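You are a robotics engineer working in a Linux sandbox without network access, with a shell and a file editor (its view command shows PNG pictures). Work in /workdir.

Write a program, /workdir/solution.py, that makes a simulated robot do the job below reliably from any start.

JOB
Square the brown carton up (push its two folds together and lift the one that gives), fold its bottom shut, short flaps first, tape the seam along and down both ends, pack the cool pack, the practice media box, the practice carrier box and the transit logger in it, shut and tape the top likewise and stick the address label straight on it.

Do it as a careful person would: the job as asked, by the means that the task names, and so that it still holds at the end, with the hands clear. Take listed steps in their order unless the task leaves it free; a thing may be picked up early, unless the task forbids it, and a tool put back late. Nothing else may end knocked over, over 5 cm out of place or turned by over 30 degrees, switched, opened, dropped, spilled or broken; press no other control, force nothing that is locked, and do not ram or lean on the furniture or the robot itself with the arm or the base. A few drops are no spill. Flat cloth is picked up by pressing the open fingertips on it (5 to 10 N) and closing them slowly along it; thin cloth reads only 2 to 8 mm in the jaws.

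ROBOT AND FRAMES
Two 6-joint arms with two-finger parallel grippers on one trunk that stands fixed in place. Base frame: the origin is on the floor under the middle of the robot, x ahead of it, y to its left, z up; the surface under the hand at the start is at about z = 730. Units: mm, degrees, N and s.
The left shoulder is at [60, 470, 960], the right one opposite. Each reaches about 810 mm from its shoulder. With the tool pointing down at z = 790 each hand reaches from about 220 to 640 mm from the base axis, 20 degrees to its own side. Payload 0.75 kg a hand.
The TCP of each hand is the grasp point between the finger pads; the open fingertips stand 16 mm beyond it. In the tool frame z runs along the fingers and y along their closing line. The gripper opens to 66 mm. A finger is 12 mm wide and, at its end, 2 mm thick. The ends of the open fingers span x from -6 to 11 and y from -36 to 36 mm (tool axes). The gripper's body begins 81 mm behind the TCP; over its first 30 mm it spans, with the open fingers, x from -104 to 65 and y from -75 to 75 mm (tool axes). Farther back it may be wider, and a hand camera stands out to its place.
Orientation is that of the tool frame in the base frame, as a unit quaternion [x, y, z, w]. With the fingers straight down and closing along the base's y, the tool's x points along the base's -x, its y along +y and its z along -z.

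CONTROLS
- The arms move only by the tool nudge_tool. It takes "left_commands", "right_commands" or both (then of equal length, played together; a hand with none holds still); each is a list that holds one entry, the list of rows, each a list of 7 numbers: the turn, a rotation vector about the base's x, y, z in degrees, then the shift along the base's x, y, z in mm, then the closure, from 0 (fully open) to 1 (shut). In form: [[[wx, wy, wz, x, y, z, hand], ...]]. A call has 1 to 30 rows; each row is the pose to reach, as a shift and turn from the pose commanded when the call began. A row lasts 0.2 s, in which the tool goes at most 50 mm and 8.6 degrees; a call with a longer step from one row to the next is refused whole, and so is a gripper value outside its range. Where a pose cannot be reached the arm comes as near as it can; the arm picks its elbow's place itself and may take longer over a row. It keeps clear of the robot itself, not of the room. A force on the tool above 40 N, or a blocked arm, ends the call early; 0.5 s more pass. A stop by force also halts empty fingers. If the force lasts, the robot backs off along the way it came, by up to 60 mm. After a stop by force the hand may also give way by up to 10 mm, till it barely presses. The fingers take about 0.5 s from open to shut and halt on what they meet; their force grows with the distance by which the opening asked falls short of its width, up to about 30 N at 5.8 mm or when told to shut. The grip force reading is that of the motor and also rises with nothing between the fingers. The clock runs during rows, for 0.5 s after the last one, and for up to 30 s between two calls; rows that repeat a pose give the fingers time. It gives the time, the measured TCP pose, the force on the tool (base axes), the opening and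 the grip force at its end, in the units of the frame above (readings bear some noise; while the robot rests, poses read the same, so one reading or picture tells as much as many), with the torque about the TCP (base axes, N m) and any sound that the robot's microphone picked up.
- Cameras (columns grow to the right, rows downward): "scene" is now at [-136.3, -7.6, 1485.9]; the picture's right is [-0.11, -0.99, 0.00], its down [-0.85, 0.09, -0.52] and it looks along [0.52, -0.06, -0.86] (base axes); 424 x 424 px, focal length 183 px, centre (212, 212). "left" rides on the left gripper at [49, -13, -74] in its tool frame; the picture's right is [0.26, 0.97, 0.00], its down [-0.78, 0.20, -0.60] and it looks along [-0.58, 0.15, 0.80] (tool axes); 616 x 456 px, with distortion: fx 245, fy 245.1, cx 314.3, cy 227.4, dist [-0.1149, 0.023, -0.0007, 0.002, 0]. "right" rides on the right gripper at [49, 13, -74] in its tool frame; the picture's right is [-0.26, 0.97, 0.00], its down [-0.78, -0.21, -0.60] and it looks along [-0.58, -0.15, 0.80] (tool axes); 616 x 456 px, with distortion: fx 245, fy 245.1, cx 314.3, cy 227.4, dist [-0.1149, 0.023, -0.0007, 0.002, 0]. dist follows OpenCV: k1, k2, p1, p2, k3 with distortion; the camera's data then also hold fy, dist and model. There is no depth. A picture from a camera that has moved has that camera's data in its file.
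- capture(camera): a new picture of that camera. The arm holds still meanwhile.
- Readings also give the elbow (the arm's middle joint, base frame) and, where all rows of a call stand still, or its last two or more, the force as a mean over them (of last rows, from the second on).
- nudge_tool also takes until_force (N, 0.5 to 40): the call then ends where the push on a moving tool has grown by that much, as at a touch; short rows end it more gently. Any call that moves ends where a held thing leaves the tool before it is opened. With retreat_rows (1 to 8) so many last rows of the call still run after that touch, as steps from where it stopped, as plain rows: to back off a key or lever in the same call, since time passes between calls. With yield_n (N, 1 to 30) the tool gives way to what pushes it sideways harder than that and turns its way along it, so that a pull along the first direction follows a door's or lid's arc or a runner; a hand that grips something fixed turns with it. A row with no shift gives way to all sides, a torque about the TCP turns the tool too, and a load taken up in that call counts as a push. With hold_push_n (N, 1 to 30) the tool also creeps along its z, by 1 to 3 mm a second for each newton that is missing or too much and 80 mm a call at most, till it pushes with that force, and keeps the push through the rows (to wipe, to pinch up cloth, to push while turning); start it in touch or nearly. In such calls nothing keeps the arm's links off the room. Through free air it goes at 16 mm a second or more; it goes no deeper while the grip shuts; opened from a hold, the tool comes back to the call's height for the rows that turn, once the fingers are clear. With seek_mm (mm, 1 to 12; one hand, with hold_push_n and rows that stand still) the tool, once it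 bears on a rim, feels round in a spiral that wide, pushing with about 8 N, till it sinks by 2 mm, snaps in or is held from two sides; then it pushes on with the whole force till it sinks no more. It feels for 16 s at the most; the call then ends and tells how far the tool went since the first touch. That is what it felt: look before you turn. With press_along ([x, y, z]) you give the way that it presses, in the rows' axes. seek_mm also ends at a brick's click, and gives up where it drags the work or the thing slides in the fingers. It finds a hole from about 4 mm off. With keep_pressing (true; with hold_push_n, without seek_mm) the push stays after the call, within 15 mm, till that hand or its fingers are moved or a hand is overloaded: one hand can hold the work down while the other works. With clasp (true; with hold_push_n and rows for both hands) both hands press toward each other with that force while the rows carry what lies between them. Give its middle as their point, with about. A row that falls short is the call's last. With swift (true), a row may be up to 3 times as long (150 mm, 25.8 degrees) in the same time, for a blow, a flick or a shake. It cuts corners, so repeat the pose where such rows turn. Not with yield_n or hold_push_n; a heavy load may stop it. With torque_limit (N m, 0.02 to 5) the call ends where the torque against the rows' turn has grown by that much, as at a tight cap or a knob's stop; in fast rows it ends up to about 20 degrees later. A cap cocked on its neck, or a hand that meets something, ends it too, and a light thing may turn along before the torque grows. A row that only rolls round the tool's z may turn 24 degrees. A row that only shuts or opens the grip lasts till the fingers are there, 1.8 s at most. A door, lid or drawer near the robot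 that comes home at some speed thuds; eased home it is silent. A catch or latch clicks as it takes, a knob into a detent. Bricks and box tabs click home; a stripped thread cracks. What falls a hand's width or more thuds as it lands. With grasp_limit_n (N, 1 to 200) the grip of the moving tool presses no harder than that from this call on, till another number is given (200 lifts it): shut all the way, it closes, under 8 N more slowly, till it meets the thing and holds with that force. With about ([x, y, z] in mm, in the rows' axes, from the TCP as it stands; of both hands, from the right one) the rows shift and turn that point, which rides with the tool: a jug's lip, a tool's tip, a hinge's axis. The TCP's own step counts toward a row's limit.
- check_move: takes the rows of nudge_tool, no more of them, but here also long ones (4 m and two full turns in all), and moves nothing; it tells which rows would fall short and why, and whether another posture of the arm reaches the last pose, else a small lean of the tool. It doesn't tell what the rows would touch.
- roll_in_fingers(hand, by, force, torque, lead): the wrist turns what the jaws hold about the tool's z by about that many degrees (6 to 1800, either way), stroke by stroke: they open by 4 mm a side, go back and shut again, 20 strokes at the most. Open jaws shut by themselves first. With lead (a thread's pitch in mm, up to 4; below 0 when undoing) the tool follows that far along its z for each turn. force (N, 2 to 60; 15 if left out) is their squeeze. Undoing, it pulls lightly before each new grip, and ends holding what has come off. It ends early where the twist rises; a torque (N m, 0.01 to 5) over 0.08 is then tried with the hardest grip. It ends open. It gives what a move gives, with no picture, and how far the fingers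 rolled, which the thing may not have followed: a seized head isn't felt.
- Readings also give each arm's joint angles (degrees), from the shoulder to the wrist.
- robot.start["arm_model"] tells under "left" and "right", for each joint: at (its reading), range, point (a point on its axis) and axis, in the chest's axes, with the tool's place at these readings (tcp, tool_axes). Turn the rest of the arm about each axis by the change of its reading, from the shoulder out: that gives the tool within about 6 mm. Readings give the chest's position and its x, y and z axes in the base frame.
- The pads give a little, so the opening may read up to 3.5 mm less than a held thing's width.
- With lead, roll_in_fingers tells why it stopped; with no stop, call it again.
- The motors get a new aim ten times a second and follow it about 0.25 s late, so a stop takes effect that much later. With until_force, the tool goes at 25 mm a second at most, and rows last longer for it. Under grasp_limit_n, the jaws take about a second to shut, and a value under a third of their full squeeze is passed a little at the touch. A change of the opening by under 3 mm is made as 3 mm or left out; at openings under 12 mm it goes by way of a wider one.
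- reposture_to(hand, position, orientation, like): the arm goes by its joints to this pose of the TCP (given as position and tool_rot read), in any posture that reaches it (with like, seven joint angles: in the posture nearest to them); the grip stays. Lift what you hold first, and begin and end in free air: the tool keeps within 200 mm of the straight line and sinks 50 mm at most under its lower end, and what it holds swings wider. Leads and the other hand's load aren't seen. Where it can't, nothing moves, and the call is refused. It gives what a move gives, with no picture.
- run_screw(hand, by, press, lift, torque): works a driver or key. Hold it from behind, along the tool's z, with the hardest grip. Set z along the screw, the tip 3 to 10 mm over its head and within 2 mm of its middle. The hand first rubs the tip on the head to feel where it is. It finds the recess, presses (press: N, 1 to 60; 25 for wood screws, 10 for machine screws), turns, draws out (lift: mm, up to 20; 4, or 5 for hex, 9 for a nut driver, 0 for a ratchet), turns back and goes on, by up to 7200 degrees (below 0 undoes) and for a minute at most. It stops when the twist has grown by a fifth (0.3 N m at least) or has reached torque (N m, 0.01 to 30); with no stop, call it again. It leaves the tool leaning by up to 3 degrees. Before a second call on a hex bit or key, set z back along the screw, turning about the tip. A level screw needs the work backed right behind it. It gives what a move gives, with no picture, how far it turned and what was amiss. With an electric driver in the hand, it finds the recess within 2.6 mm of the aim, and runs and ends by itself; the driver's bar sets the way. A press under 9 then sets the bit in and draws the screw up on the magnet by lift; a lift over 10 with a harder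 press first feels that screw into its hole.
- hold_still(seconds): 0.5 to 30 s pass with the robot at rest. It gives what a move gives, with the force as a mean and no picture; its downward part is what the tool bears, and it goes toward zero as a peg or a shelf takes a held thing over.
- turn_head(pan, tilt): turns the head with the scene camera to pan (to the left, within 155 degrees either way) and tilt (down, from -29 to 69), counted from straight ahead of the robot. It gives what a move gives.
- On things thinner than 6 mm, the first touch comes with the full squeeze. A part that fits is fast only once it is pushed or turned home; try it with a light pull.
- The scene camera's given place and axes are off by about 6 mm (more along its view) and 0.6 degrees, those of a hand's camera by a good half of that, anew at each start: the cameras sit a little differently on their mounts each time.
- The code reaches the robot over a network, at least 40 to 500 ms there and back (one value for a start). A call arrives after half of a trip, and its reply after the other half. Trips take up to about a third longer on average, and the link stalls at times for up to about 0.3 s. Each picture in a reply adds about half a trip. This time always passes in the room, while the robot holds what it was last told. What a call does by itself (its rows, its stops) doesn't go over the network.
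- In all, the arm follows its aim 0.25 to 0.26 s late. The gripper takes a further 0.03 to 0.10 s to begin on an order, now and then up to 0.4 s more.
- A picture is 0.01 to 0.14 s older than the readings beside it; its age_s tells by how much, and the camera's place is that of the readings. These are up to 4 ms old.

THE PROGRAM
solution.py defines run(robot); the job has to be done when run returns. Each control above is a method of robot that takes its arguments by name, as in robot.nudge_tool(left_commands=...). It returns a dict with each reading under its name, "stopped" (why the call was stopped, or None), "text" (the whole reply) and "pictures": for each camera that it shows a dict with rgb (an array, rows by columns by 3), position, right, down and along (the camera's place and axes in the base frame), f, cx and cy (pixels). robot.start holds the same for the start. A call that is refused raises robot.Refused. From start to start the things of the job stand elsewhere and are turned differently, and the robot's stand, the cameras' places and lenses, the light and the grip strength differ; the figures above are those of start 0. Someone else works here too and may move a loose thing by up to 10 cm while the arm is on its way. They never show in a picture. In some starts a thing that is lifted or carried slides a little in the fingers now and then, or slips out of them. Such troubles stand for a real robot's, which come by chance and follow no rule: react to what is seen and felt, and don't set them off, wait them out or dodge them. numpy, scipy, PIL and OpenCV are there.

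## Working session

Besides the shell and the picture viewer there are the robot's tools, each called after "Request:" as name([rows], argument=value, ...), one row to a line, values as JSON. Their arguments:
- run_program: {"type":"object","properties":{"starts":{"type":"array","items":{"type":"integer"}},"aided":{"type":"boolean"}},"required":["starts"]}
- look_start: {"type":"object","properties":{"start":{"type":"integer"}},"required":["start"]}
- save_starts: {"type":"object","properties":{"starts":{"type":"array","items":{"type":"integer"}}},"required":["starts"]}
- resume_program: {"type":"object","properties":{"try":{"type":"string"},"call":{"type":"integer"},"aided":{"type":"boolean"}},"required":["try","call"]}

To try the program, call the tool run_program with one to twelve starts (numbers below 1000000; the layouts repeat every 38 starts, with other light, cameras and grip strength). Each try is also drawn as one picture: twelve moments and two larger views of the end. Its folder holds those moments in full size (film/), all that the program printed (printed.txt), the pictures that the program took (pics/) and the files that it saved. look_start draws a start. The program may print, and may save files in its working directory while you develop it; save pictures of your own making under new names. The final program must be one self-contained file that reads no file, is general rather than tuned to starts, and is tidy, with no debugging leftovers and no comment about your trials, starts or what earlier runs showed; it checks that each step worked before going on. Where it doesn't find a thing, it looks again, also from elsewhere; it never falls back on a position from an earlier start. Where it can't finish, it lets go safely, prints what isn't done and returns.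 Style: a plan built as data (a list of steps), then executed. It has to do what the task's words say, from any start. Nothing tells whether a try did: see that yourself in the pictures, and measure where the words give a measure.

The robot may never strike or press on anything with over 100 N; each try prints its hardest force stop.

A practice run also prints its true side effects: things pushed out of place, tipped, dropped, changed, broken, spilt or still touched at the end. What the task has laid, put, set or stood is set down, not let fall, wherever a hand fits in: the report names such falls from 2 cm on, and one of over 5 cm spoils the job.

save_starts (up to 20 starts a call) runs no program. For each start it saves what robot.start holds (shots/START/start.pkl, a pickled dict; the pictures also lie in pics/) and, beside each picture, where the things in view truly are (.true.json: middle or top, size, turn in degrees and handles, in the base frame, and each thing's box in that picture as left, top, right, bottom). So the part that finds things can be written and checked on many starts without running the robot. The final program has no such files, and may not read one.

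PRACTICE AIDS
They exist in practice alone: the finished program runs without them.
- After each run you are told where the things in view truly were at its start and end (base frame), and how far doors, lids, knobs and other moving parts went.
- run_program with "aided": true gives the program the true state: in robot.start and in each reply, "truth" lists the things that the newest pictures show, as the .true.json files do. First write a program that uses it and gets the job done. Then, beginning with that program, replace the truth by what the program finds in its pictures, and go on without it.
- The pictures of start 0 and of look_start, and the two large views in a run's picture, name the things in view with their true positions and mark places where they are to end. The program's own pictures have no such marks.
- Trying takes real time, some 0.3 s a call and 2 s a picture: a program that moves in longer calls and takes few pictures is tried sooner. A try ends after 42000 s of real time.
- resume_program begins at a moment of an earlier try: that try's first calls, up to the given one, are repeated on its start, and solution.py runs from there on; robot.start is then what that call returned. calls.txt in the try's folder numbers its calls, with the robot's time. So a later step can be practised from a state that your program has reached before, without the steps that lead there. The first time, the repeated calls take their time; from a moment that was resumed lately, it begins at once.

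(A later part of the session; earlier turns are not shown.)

Request:
run_program(starts=[0,5,7,14], aided=true)

```text
start 0: the program ran to its end; ended at 57 s after 41 calls; force stops 0; side effects: none; picture: runs/082_start0/film.png
truly, at the start (base frame, mm): cool pack middle [496.0, 266.0, 742.0], turned -81.0 degrees; brown carton inside top [454.0, 56.0, 808.0], turned -122.0 degrees; practice media box middle [362.0, 320.0, 749.0], turned 135.0 degrees; practice carrier box middle [357.0, 445.0, 743.0], turned -161.0 degrees; transit logger middle [515.0, 377.0, 739.0], turned 26.0 degrees; address label middle [343.0, -519.0, 806.0], turned -62.0 degrees; brown carton left bottom flap middle [439.0, 107.0, 738.0], turned to 0.0 degrees (shut 90.0, open 0.0); brown carton back bottom flap middle [337.0, -47.0, 741.0], turned to 0.0 degrees (shut 90.0, open 0.0); brown carton front bottom flap middle [417.0, 79.0, 732.0], turned to 0.0 degrees (shut 90.0, open 0.0); brown carton back wall middle [412.0, -95.0, 741.0], turned to 178.0 degrees (shut 90.0, open 0.0); brown carton left wall middle [511.0, 61.0, 738.0], turned to 2.0 degrees (shut 90.0, open 0.0); brown carton back top flap middle [487.0, -142.0, 741.0], turned to 0.0 degrees (shut 90.0, open 0.0); brown carton left top flap middle [583.0, 16.0, 738.0], turned to 0.0 degrees (shut 90.0, open 0.0); brown carton front top flap middle [567.0, -16.0, 732.0], turned to 0.0 degrees (shut 90.0, open 0.0)
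truly, at the end (base frame, mm): cool pack middle [496.0, 266.0, 742.0], turned -81.0 degrees; brown carton inside top [454.0, 56.0, 808.0], turned -122.0 degrees; practice media box middle [362.0, 320.0, 749.0], turned 135.0 degrees; practice carrier box middle [357.0, 445.0, 743.0], turned -161.0 degrees; transit logger middle [515.0, 377.0, 739.0], turned 26.0 degrees; address label middle [343.0, -519.0, 806.0], turned -62.0 degrees; label feeder middle [366.0, -507.0, 767.0], turned -62.0 degrees; blue tape gun middle [487.0, -341.0, 759.0], turned 5.0 degrees; brown carton left bottom flap middle [439.0, 107.0, 738.0], turned to 0.0 degrees (shut 90.0, open 0.0); brown carton front bottom flap middle [417.0, 79.0, 732.0], turned to 0.0 degrees (shut 90.0, open 0.0); brown carton back top flap middle [487.0, -142.0, 741.0], turned to 0.0 degrees (shut 90.0, open 0.0); brown carton back wall middle [412.0, -95.0, 741.0], turned to 178.0 degrees (shut 90.0, open 0.0); brown carton left wall middle [511.0, 61.0, 738.0], turned to 2.0 degrees (shut 90.0, open 0.0)
truly, parts that move: brown carton left bottom flap turns from 90 (shut) to 0 (open) degrees: 0 at the start, 0 to 0 on the way, 0 at the end; brown carton back bottom flap turns from 90 (shut) to 0 (open) degrees: 0 at the start, 0 to 0 on the way, 0 at the end; brown carton front bottom flap turns from 90 (shut) to 0 (open) degrees: 0 at the start, 0 to 0 on the way, 0 at the end; brown carton back wall turns from 90 (shut) to 0 (open) degrees: 178 at the start, 178 to 178 on the way, 178 at the end; brown carton left wall turns from 90 (shut) to 0 (open) degrees: 2 at the start, 2 to 2 on the way, 2 at the end; brown carton back top flap turns from 90 (shut) to 0 (open) degrees: 0 at the start, 0 to 0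 on the way, 0 at the end; brown carton left top flap turns from 90 (shut) to 0 (open) degrees: 0 at the start, 0 to 0 on the way, 0 at the end; brown carton front top flap turns from 90 (shut) to 0 (open) degrees: 0 at the start, 0 to 0 on the way, 0 at the end
0.1715381261663332 [-1.93 -0.2   0.06  3.45  1.15  4.75] [ 0.75 -0.03 -0.17 -0.43 -2.39  0.49] [-5.87  2.81  2.25  0.17  0.19 -0.09] [-0.01 -0.08 -2.97 -0.22 -0.06  0.01] [ 5.1  -2.85  3.3   0.53 -0.04  0.28] 60.40068316459656 7.693958282470703 08:13:43
[(2.5), (0.9), (2.8), (1.2), (4.3), (4.1), (1.5), (2.6), (1.2), (1.6), (0.8), (1.3), (0.6), (0.6), (0.4), (0.7), (0.7), (0.7), (3.1), (2.2), (1.4), (1.2), (5.0), (5.4), (3.5), (2.0), (3.3), (3.7), (3.1), (1.3), (0.2), (0.2), (1.3), (2.5), (2.4), (1.7), (3.6), (1.7), (1.5), (2.3), (1.8), (2.6)] ['stopped', 'text', 'clock', 'left_position', 'left_tool_rot', 'left_ft_force', 'left_moment', 'left_finger_gap', 'left_grip_force', 'left_joint angles', 'left_elbow', 'right_position', 'right_tool_rot', 'right_ft_force', 'right_moment', 'right_finger_gap', 'right_grip_force', 'right_joint angles', 'right_elbow', "left joints allow a turn about the tool's z of", "right joints allow a turn about the tool's z of", 'chest position', 'chest axes', 'head pan, tilt', 'truth', 'pictures'] 112.19828152656555

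start 5: the program ran to its end; ended at 73 s after 41 calls; force stops 0; side effects: none; picture: runs/082_start5/film.png
truly, at the start (base frame, mm): brown carton middle [395.0, 20.0, 732.0], turned -128.0 degrees; cool pack middle [336.0, 263.0, 742.0], turned 77.0 degrees; brown carton inside top [360.0, 47.0, 808.0], turned -128.0 degrees; practice media box middle [299.0, 378.0, 749.0], turned -179.0 degrees; practice carrier box middle [446.0, 400.0, 743.0], turned 143.0 degrees; transit logger middle [549.0, 200.0, 739.0], turned 53.0 degrees; address label middle [340.0, -515.0, 806.0], turned -71.0 degrees; brown carton back wall middle [304.0, -99.0, 741.0], turned to 178.0 degrees (shut 90.0, open 0.0); brown carton left wall middle [417.0, 47.0, 738.0], turned to 2.0 degrees (shut 90.0, open 0.0); brown carton back top flap middle [374.0, -153.0, 741.0], turned to 0.0 degrees (shut 90.0, open 0.0); brown carton back bottom flap middle [233.0, -45.0, 741.0], turned to 0.0 degrees (shut 90.0, open 0.0); brown carton front top flap middle [466.0, -35.0, 732.0], turned to 0.0 degrees (shut 90.0, open 0.0); brown carton front bottom flap middle [325.0, 74.0, 732.0], turned to 0.0 degrees (shut 90.0, open 0.0); brown carton left top flap middle [484.0, -4.0, 738.0], turned to 0.0 degrees (shut 90.0, open 0.0); brown carton left bottom flap middle [349.0, 99.0, 738.0], turned to 0.0 degrees (shut 90.0, open 0.0); blue tape gun middle [441.0, -334.0, 759.0], turned 3.0 degrees
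truly, at the end (base frame, mm): brown carton middle [395.0, 20.0, 732.0], turned -128.0 degrees; cool pack middle [336.0, 263.0, 742.0], turned 77.0 degrees; brown carton inside top [360.0, 47.0, 808.0], turned -128.0 degrees; practice media box middle [299.0, 378.0, 749.0], turned -179.0 degrees; practice carrier box middle [446.0, 400.0, 743.0], turned 143.0 degrees; transit logger middle [549.0, 200.0, 739.0], turned 53.0 degrees; address label middle [340.0, -515.0, 806.0], turned -71.0 degrees; label feeder middle [365.0, -506.0, 767.0], turned -71.0 degrees; blue tape gun middle [441.0, -334.0, 759.0], turned 3.0 degrees; brown carton left bottom flap middle [349.0, 99.0, 738.0], turned to 0.0 degrees (shut 90.0, open 0.0); brown carton back top flap middle [374.0, -153.0, 741.0], turned to 0.0 degrees (shut 90.0, open 0.0); brown carton left wall middle [417.0, 47.0, 738.0], turned to 2.0 degrees (shut 90.0, open 0.0); brown carton front bottom flap middle [325.0, 74.0, 732.0], turned to 0.0 degrees (shut 90.0, open 0.0); brown carton back wall middle [304.0, -99.0, 741.0], turned to 178.0 degrees (shut 90.0, open 0.0); brown carton left top flap middle [484.0, -4.0, 738.0], turned to 0.0 degrees (shut 90.0, open 0.0)
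truly, parts that move: brown carton back wall turns from 90 (shut) to 0 (open) degrees: 178 at the start, 178 to 178 on the way, 178 at the end; brown carton left wall turns from 90 (shut) to 0 (open) degrees: 2 at the start, 2 to 2 on the way, 2 at the end; brown carton back top flap turns from 90 (shut) to 0 (open) degrees: 0 at the start, 0 to 0 on the way, 0 at the end; brown carton back bottom flap turns from 90 (shut) to 0 (open) degrees: 0 at the start, 0 to 0 on the way, 0 at the end; brown carton front top flap turns from 90 (shut) to 0 (open) degrees: 0 at the start, 0 to 0 on the way, 0 at the end; brown carton front bottom flap turns from 90 (shut) to 0 (open) degrees: 0 at the start, 0 to 0 on the way, 0 at the end; brown carton left top flap turns from 90 (shut) to 0 (open) degrees: 0 at the start, 0 to 0 on the way, 0 at the end; brown carton left bottom flap turns from 90 (shut) to 0 (open) degrees: 0 at the start, 0 to 0 on the way, 0 at the end
0.1768196804186406 [ 0.07  0.38  0.01  0.01 -0.11  2.42] [ 1.36  0.42  0.22 -4.22 -0.18 -0.91] [-2.81  2.1   0.78  0.05 -0.25 -0.04] [-0.03  1.79  3.72  0.14 -0.2  -0.03] [ 9.27 -7.09 -4.63 -0.02  0.76 -0.11] 72.73614287376404 7.802321195602417 08:13:56
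[(3.0), (1.3), (3.4), (2.1), (2.3), (3.7), (1.6), (3.0), (1.9), (1.1), (0.7), (1.8), (0.7), (1.9), (2.3), (1.7), (3.2), (1.1), (2.9), (1.7), (2.5), (1.9), (4.7), (4.7), (3.7), (3.9), (3.4), (3.8), (2.4), (2.3), (1.8), (0.8), (2.3), (2.6), (1.8), (2.1), (5.0), (2.6), (0.9), (0.9), (2.5), (3.6)] ['stopped', 'text', 'clock', 'left_position', 'left_tool_rot', 'left_ft_force', 'left_moment', 'left_finger_gap', 'left_grip_force', 'left_joint angles', 'left_elbow', 'right_position', 'right_tool_rot', 'right_ft_force', 'right_moment', 'right_finger_gap', 'right_grip_force', 'right_joint angles', 'right_elbow', "left joints allow a turn about the tool's z of", "right joints allow a turn about the tool's z of", 'chest position', 'chest axes', 'head pan, tilt', 'truth', 'pictures'] 135.80769658088684

start 7: the program ran to its end; ended at 67 s after 41 calls; force stops 0; side effects: none; picture: runs/082_start7/film.png
truly, at the start (base frame, mm): brown carton middle [372.0, -43.0, 732.0], turned -71.0 degrees; cool pack middle [378.0, 202.0, 742.0], turned -176.0 degrees; brown carton inside top [330.0, -57.0, 808.0], turned -71.0 degrees; practice media box middle [381.0, 320.0, 749.0], turned 180.0 degrees; practice carrier box middle [560.0, 77.0, 743.0], turned 175.0 degrees; transit logger middle [506.0, 422.0, 739.0], turned -51.0 degrees; address label middle [382.0, -541.0, 806.0], turned -91.0 degrees; brown carton back bottom flap middle [335.0, -213.0, 741.0], turned to 0.0 degrees (shut 90.0, open 0.0); brown carton front bottom flap middle [288.0, -71.0, 732.0], turned to 0.0 degrees (shut 90.0, open 0.0); brown carton back wall middle [420.0, -185.0, 741.0], turned to 178.0 degrees (shut 90.0, open 0.0); brown carton left bottom flap middle [280.0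, -36.0, 738.0], turned to 0.0 degrees (shut 90.0, open 0.0); brown carton left wall middle [361.0, -9.0, 738.0], turned to 2.0 degrees (shut 90.0, open 0.0); brown carton back top flap middle [504.0, -156.0, 741.0], turned to 0.0 degrees (shut 90.0, open 0.0); brown carton front top flap middle [456.0, -14.0, 732.0], turned to 0.0 degrees (shut 90.0, open 0.0); brown carton left top flap middle [441.0, 18.0, 738.0], turned to 0.0 degrees (shut 90.0, open 0.0); blue tape gun middle [460.0, -375.0, 759.0], turned 2.0 degrees
truly, at the end (base frame, mm): cool pack middle [378.0, 202.0, 742.0], turned -176.0 degrees; brown carton inside top [330.0, -57.0, 808.0], turned -71.0 degrees; practice media box middle [381.0, 320.0, 749.0], turned 180.0 degrees; practice carrier box middle [560.0, 77.0, 743.0], turned 175.0 degrees; transit logger middle [506.0, 422.0, 739.0], turned -51.0 degrees; address label middle [382.0, -541.0, 806.0], turned -91.0 degrees; brown carton left top flap middle [441.0, 18.0, 738.0], turned to 0.0 degrees (shut 90.0, open 0.0); brown carton front top flap middle [456.0, -14.0, 732.0], turned to 0.0 degrees (shut 90.0, open 0.0); brown carton left wall middle [361.0, -9.0, 738.0], turned to 2.0 degrees (shut 90.0, open 0.0); label feeder middle [408.0, -542.0, 767.0], turned -91.0 degrees; blue tape gun middle [460.0, -375.0, 759.0], turned 2.0 degrees; brown carton left bottom flap middle [280.0, -36.0, 738.0], turned to 0.0 degrees (shut 90.0, open 0.0); brown carton back top flap middle [504.0, -156.0, 741.0], turned to 0.0 degrees (shut 90.0, open 0.0); carton leaflet middle [768.0, -27.0, 863.0], turned -77.0 degrees; brown carton front bottom flap middle [288.0, -71.0, 732.0], turned to 0.0 degrees (shut 90.0, open 0.0); brown carton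 right bottom flap middle [350.0, -245.0, 734.0], turned to -0.0 degrees (shut 90.0, open 0.0)
truly, parts that move: brown carton back bottom flap turns from 90 (shut) to 0 (open) degrees: 0 at the start, 0 to 0 on the way, 0 at the end; brown carton front bottom flap turns from 90 (shut) to 0 (open) degrees: 0 at the start, 0 to 0 on the way, 0 at the end; brown carton back wall turns from 90 (shut) to 0 (open) degrees: 178 at the start, 178 to 178 on the way, 178 at the end; brown carton left bottom flap turns from 90 (shut) to 0 (open) degrees: 0 at the start, 0 to 0 on the way, 0 at the end; brown carton left wall turns from 90 (shut) to 0 (open) degrees: 2 at the start, 2 to 2 on the way, 2 at the end; brown carton back top flap turns from 90 (shut) to 0 (open) degrees: 0 at the start, 0 to 0 on the way, 0 at the end; brown carton front top flap turns from 90 (shut) to 0 (open) degrees: 0 at the start, 0 to 0 on the way, 0 at the end; brown carton left top flap turns from 90 (shut) to 0 (open) degrees: 0 at the start, 0 to 0 on the way, 0 at the end
0.189430752421702 [-1.75 -0.22  0.1   5.   -0.66 -1.36] [-0.51  0.15 -0.31  1.39  0.17  1.99] [ 2.01  0.79 -3.23  0.2   0.02  0.01] [-3.24 -1.31 -2.05  0.09 -0.11  0.03] [-2.72 -3.69  1.87 -0.11  0.6   0.38] 69.98880052566528 7.176273584365845 08:13:52
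[(3.8), (4.5), (4.0), (3.9), (7.5), (3.7), (2.4), (3.2), (2.3), (1.8), (1.0), (2.4), (3.7), (5.5), (40.3), (47.2), (49.9), (46.4), (10.4), (31.9), (101.9), (3.8), (3.2), (2.8), (0.8), (1.3), (2.0), (1.9), (1.9), (1.7), (0.9), (0.9), (2.6), (2.9), (3.5), (1.2), (2.2), (1.1), (1.6), (2.4), (2.4), (1.8)] ['stopped', 'text', 'clock', 'left_position', 'left_tool_rot', 'left_ft_force', 'left_moment', 'left_finger_gap', 'left_grip_force', 'left_joint angles', 'left_elbow', 'right_position', 'right_tool_rot', 'right_ft_force', 'right_moment', 'right_finger_gap', 'right_grip_force', 'right_joint angles', 'right_elbow', "left joints allow a turn about the tool's z of", "right joints allow a turn about the tool's z of", 'chest position', 'chest axes', 'head pan, tilt', 'truth', 'pictures'] 127.04441738128662

start 14: the program ran to its end; ended at 66 s after 41 calls; force stops 0; side effects: none; picture: runs/082_start14/film.png
truly, at the start (base frame, mm): brown carton middle [463.0, -82.0, 732.0], turned -86.0 degrees; cool pack middle [310.0, 312.0, 742.0], turned -128.0 degrees; brown carton inside top [418.0, -85.0, 808.0], turned -86.0 degrees; practice media box middle [458.0, 332.0, 749.0], turned -142.0 degrees; practice carrier box middle [512.0, 125.0, 743.0], turned -79.0 degrees; transit logger middle [331.0, 84.0, 739.0], turned 100.0 degrees; address label middle [426.0, -641.0, 806.0], turned -54.0 degrees; brown carton front bottom flap middle [374.0, -88.0, 732.0], turned to 0.0 degrees (shut 90.0, open 0.0); brown carton left bottom flap middle [376.0, -52.0, 738.0], turned to 0.0 degrees (shut 90.0, open 0.0); brown carton back bottom flap middle [384.0, -237.0, 741.0], turned to 0.0 degrees (shut 90.0, open 0.0); brown carton left wall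 middle [461.0, -47.0, 738.0], turned to 2.0 degrees (shut 90.0, open 0.0); brown carton back wall middle [473.0, -231.0, 741.0], turned to 178.0 degrees (shut 90.0, open 0.0); brown carton left top flap middle [545.0, -41.0, 738.0], turned to 0.0 degrees (shut 90.0, open 0.0); brown carton front top flap middle [552.0, -76.0, 732.0], turned to 0.0 degrees (shut 90.0, open 0.0); brown carton back top flap middle [561.0, -226.0, 741.0], turned to 0.0 degrees (shut 90.0, open 0.0); blue tape gun middle [437.0, -417.0, 759.0], turned 10.0 degrees
truly, at the end (base frame, mm): brown carton middle [463.0, -82.0, 732.0], turned -86.0 degrees; cool pack middle [310.0, 312.0, 742.0], turned -128.0 degrees; brown carton inside top [418.0, -85.0, 808.0], turned -86.0 degrees; practice media box middle [458.0, 332.0, 749.0], turned -142.0 degrees; practice carrier box middle [512.0, 125.0, 743.0], turned -79.0 degrees; transit logger middle [331.0, 84.0, 739.0], turned 100.0 degrees; address label middle [426.0, -641.0, 806.0], turned -54.0 degrees; label feeder middle [447.0, -626.0, 767.0], turned -54.0 degrees; brown carton left top flap middle [545.0, -41.0, 738.0], turned to 0.0 degrees (shut 90.0, open 0.0); brown carton left wall middle [461.0, -47.0, 738.0], turned to 2.0 degrees (shut 90.0, open 0.0); brown carton front top flap middle [552.0, -76.0, 732.0], turned to 0.0 degrees (shut 90.0, open 0.0); blue tape gun middle [437.0, -417.0, 759.0], turned 10.0 degrees; brown carton left bottom flap middle [376.0, -52.0, 738.0], turned to 0.0 degrees (shut 90.0, open 0.0); brown carton front bottom flap middle [374.0, -88.0, 732.0], turned to 0.0 degrees (shut 90.0, open 0.0); brown carton back top flap middle [561.0, -226.0, 741.0], turned to 0.0 degrees (shut 90.0, open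 0.0); brown carton back wall middle [473.0, -231.0, 741.0], turned to 178.0 degrees (shut 90.0, open 0.0)
truly, parts that move: brown carton front bottom flap turns from 90 (shut) to 0 (open) degrees: 0 at the start, 0 to 0 on the way, 0 at the end; brown carton left bottom flap turns from 90 (shut) to 0 (open) degrees: 0 at the start, 0 to 0 on the way, 0 at the end; brown carton back bottom flap turns from 90 (shut) to 0 (open) degrees: 0 at the start, 0 to 0 on the way, 0 at the end; brown carton left wall turns from 90 (shut) to 0 (open) degrees: 2 at the start, 2 to 2 on the way, 2 at the end; brown carton back wall turns from 90 (shut) to 0 (open) degrees: 178 at the start, 178 to 178 on the way, 178 at the end; brown carton left top flap turns from 90 (shut) to 0 (open) degrees: 0 at the start, 0 to 0 on the way, 0 at the end; brown carton front top flap turns from 90 (shut) to 0 (open) degrees: 0 at the start, 0 to 0 on the way, 0 at the end; brown carton back top flap turns from 90 (shut) to 0 (open) degrees: 0 at the start, 0 to 0 on the way, 0 at the end
0.20420823512724842 [-0.25 -0.21 -0.39  2.36 -1.25  2.81] [ 0.09 -0.23 -0.13 -1.63  0.7   3.18] [-0.84 -2.5  -5.93 -0.06  0.03 -0.02] [-4.96 -1.6   1.2   0.04  0.03  0.05] [ 6.36 -5.52 -3.93 -0.17 -0.19 -0.64] 67.19173741340637 6.763923645019531 08:13:46
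[(1.2), (2.2), (4.4), (1.4), (1.7), (4.5), (2.6), (3.7), (1.9), (1.6), (1.1), (2.5), (2.4), (2.8), (1.7), (1.1), (1.5), (3.9), (2.8), (2.8), (14.3), (2.4), (4.9), (3.9), (2.4), (3.7), (1.7), (3.8), (4.4), (1.0), (1.0), (1.0), (1.2), (1.8), (2.2), (3.3), (2.8), (1.4), (0.8), (2.0), (2.3), (3.2)] ['stopped', 'text', 'clock', 'left_position', 'left_tool_rot', 'left_ft_force', 'left_moment', 'left_finger_gap', 'left_grip_force', 'left_joint angles', 'left_elbow', 'right_position', 'right_tool_rot', 'right_ft_force', 'right_moment', 'right_finger_gap', 'right_grip_force', 'right_joint angles', 'right_elbow', "left joints allow a turn about the tool's z of", "right joints allow a turn about the tool's z of", 'chest position', 'chest axes', 'head pan, tilt', 'truth', 'pictures'] 125.50805640220642
```

```bash
cd /workdir && ls -la . src dev tmp | head -150
```

```text
.:
total 84
drwxr-xr-x 10 agent agent  4096 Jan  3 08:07 .
drwxr-xr-x 22 root  root   4096 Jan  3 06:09 ..
drwxr-xr-x  2 agent agent  4096 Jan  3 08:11 __pycache__
drwxr-xr-x  2 agent agent  4096 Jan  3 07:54 dev
drwxr-xr-x  2 agent agent  4096 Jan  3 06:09 pics
drwxr-xr-x 87 agent agent  4096 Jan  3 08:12 runs
drwxr-xr-x 22 agent agent  4096 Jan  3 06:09 shots
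-rw-r--r--  1 agent agent 26532 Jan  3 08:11 solution.py
drwxr-xr-x  2 agent agent  4096 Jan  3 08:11 src
drwxr-xr-x  3 agent agent  4096 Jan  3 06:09 start0
drwxr-xr-x  2 agent agent  4096 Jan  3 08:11 tmp

dev:
total 156
drwxr-xr-x  2 agent agent  4096 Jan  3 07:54 .
drwxr-xr-x 10 agent agent  4096 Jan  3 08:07 ..
-rw-r--r--  1 agent agent  1731 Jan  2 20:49 ba.py
-rw-r--r--  1 agent agent  1497 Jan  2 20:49 ba2.py
-rw-r--r--  1 agent agent  1940 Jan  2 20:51 ba3.py
-rw-r--r--  1 agent agent  1834 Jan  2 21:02 cam.py
-rw-r--r--  1 agent agent  2169 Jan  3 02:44 col.py
-rw-r--r--  1 agent agent   591 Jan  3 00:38 crop.py
-rw-r--r--  1 agent agent   797 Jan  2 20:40 e1.py
-rw-r--r--  1 agent agent  2112 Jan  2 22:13 e10.py
-rw-r--r--  1 agent agent   723 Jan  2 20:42 e2.py
-rw-r--r--  1 agent agent  1706 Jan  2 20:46 e3.py
-rw-r--r--  1 agent agent  1593 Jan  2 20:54 e4.py
-rw-r--r--  1 agent agent   876 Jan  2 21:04 e5.py
-rw-r--r--  1 agent agent  1755 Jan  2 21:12 e6.py
-rw-r--r--  1 agent agent  1878 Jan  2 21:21 e7.py
-rw-r--r--  1 agent agent  1509 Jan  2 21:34 e8.py
-rw-r--r--  1 agent agent  2301 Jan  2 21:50 e9.py
-rw-r--r--  1 agent agent  1449 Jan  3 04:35 fake.py
-rw-r--r--  1 agent agent   450 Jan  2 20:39 kin.py
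-rw-r--r--  1 agent agent  2176 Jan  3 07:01 lay.py
-rw-r--r--  1 agent agent 11456 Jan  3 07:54 lib.py
-rw-r--r--  1 agent agent  4891 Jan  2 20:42 lib0.py
-rwxr-xr-x  1 agent agent    93 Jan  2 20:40 mk.sh
-rw-r--r--  1 agent agent   720 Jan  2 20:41 mont.py
-rw-r--r--  1 agent agent   961 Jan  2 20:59 plot.py
-rw-r--r--  1 agent agent   139 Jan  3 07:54 r.py
-rw-r--r--  1 agent agent  2638 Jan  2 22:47 s1.py
-rw-r--r--  1 agent agent  5724 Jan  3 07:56 s2.py
-rw-r--r--  1 agent agent  4754 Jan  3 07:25 s3.py
-rw-r--r--  1 agent agent  2120 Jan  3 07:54 s4.py
-rw-r--r--  1 agent agent  1282 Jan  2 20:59 servo.py
-rw-r--r--  1 agent agent    78 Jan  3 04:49 t.py
-rw-r--r--  1 agent agent  2183 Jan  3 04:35 t2.py

src:
total 36
drwxr-xr-x  2 agent agent  4096 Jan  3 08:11 .
drwxr-xr-x 10 agent agent  4096 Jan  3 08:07 ..
-rw-r--r--  1 agent agent 10155 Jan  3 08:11 a_base.py
-rw-r--r--  1 agent agent  6075 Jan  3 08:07 c_cal.py
-rw-r--r--  1 agent agent  7520 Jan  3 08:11 d_rig.py

tmp:
total 14064
drwxr-xr-x  2 agent agent    4096 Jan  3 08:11 .
drwxr-xr-x 10 agent agent    4096 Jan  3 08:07 ..
-rw-r--r--  1 agent agent  766152 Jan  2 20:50 005_start3_m.pkl
-rw-r--r--  1 agent agent    3298 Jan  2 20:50 005_start3_p.pkl
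-rw-r--r--  1 agent agent  745363 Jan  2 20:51 005_start41_m.pkl
-rw-r--r--  1 agent agent  948666 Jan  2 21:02 a.png
-rw-r--r--  1 agent agent     544 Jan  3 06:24 a.py
-rw-r--r--  1 agent agent    1587 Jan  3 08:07 c.py
-rw-r--r--  1 agent agent     902 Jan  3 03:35 c1.py
-rw-r--r--  1 agent agent    3883 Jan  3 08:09 design.py
-rw-r--r--  1 agent agent     441 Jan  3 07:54 f.py
-rw-r--r--  1 agent agent  127393 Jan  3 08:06 lay.png
-rw-r--r--  1 agent agent  194369 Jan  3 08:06 m.png
-rw-r--r--  1 agent agent 5321105 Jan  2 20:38 m0.png
-rw-r--r--  1 agent agent 5383277 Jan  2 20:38 m1.png
-rw-r--r--  1 agent agent  849759 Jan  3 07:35 m2.png
-rw-r--r--  1 agent agent    1818 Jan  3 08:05 sv.py
-rw-r--r--  1 agent agent     332 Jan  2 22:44 t1.py
-rw-r--r--  1 agent agent    2782 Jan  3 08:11 x1.py
```

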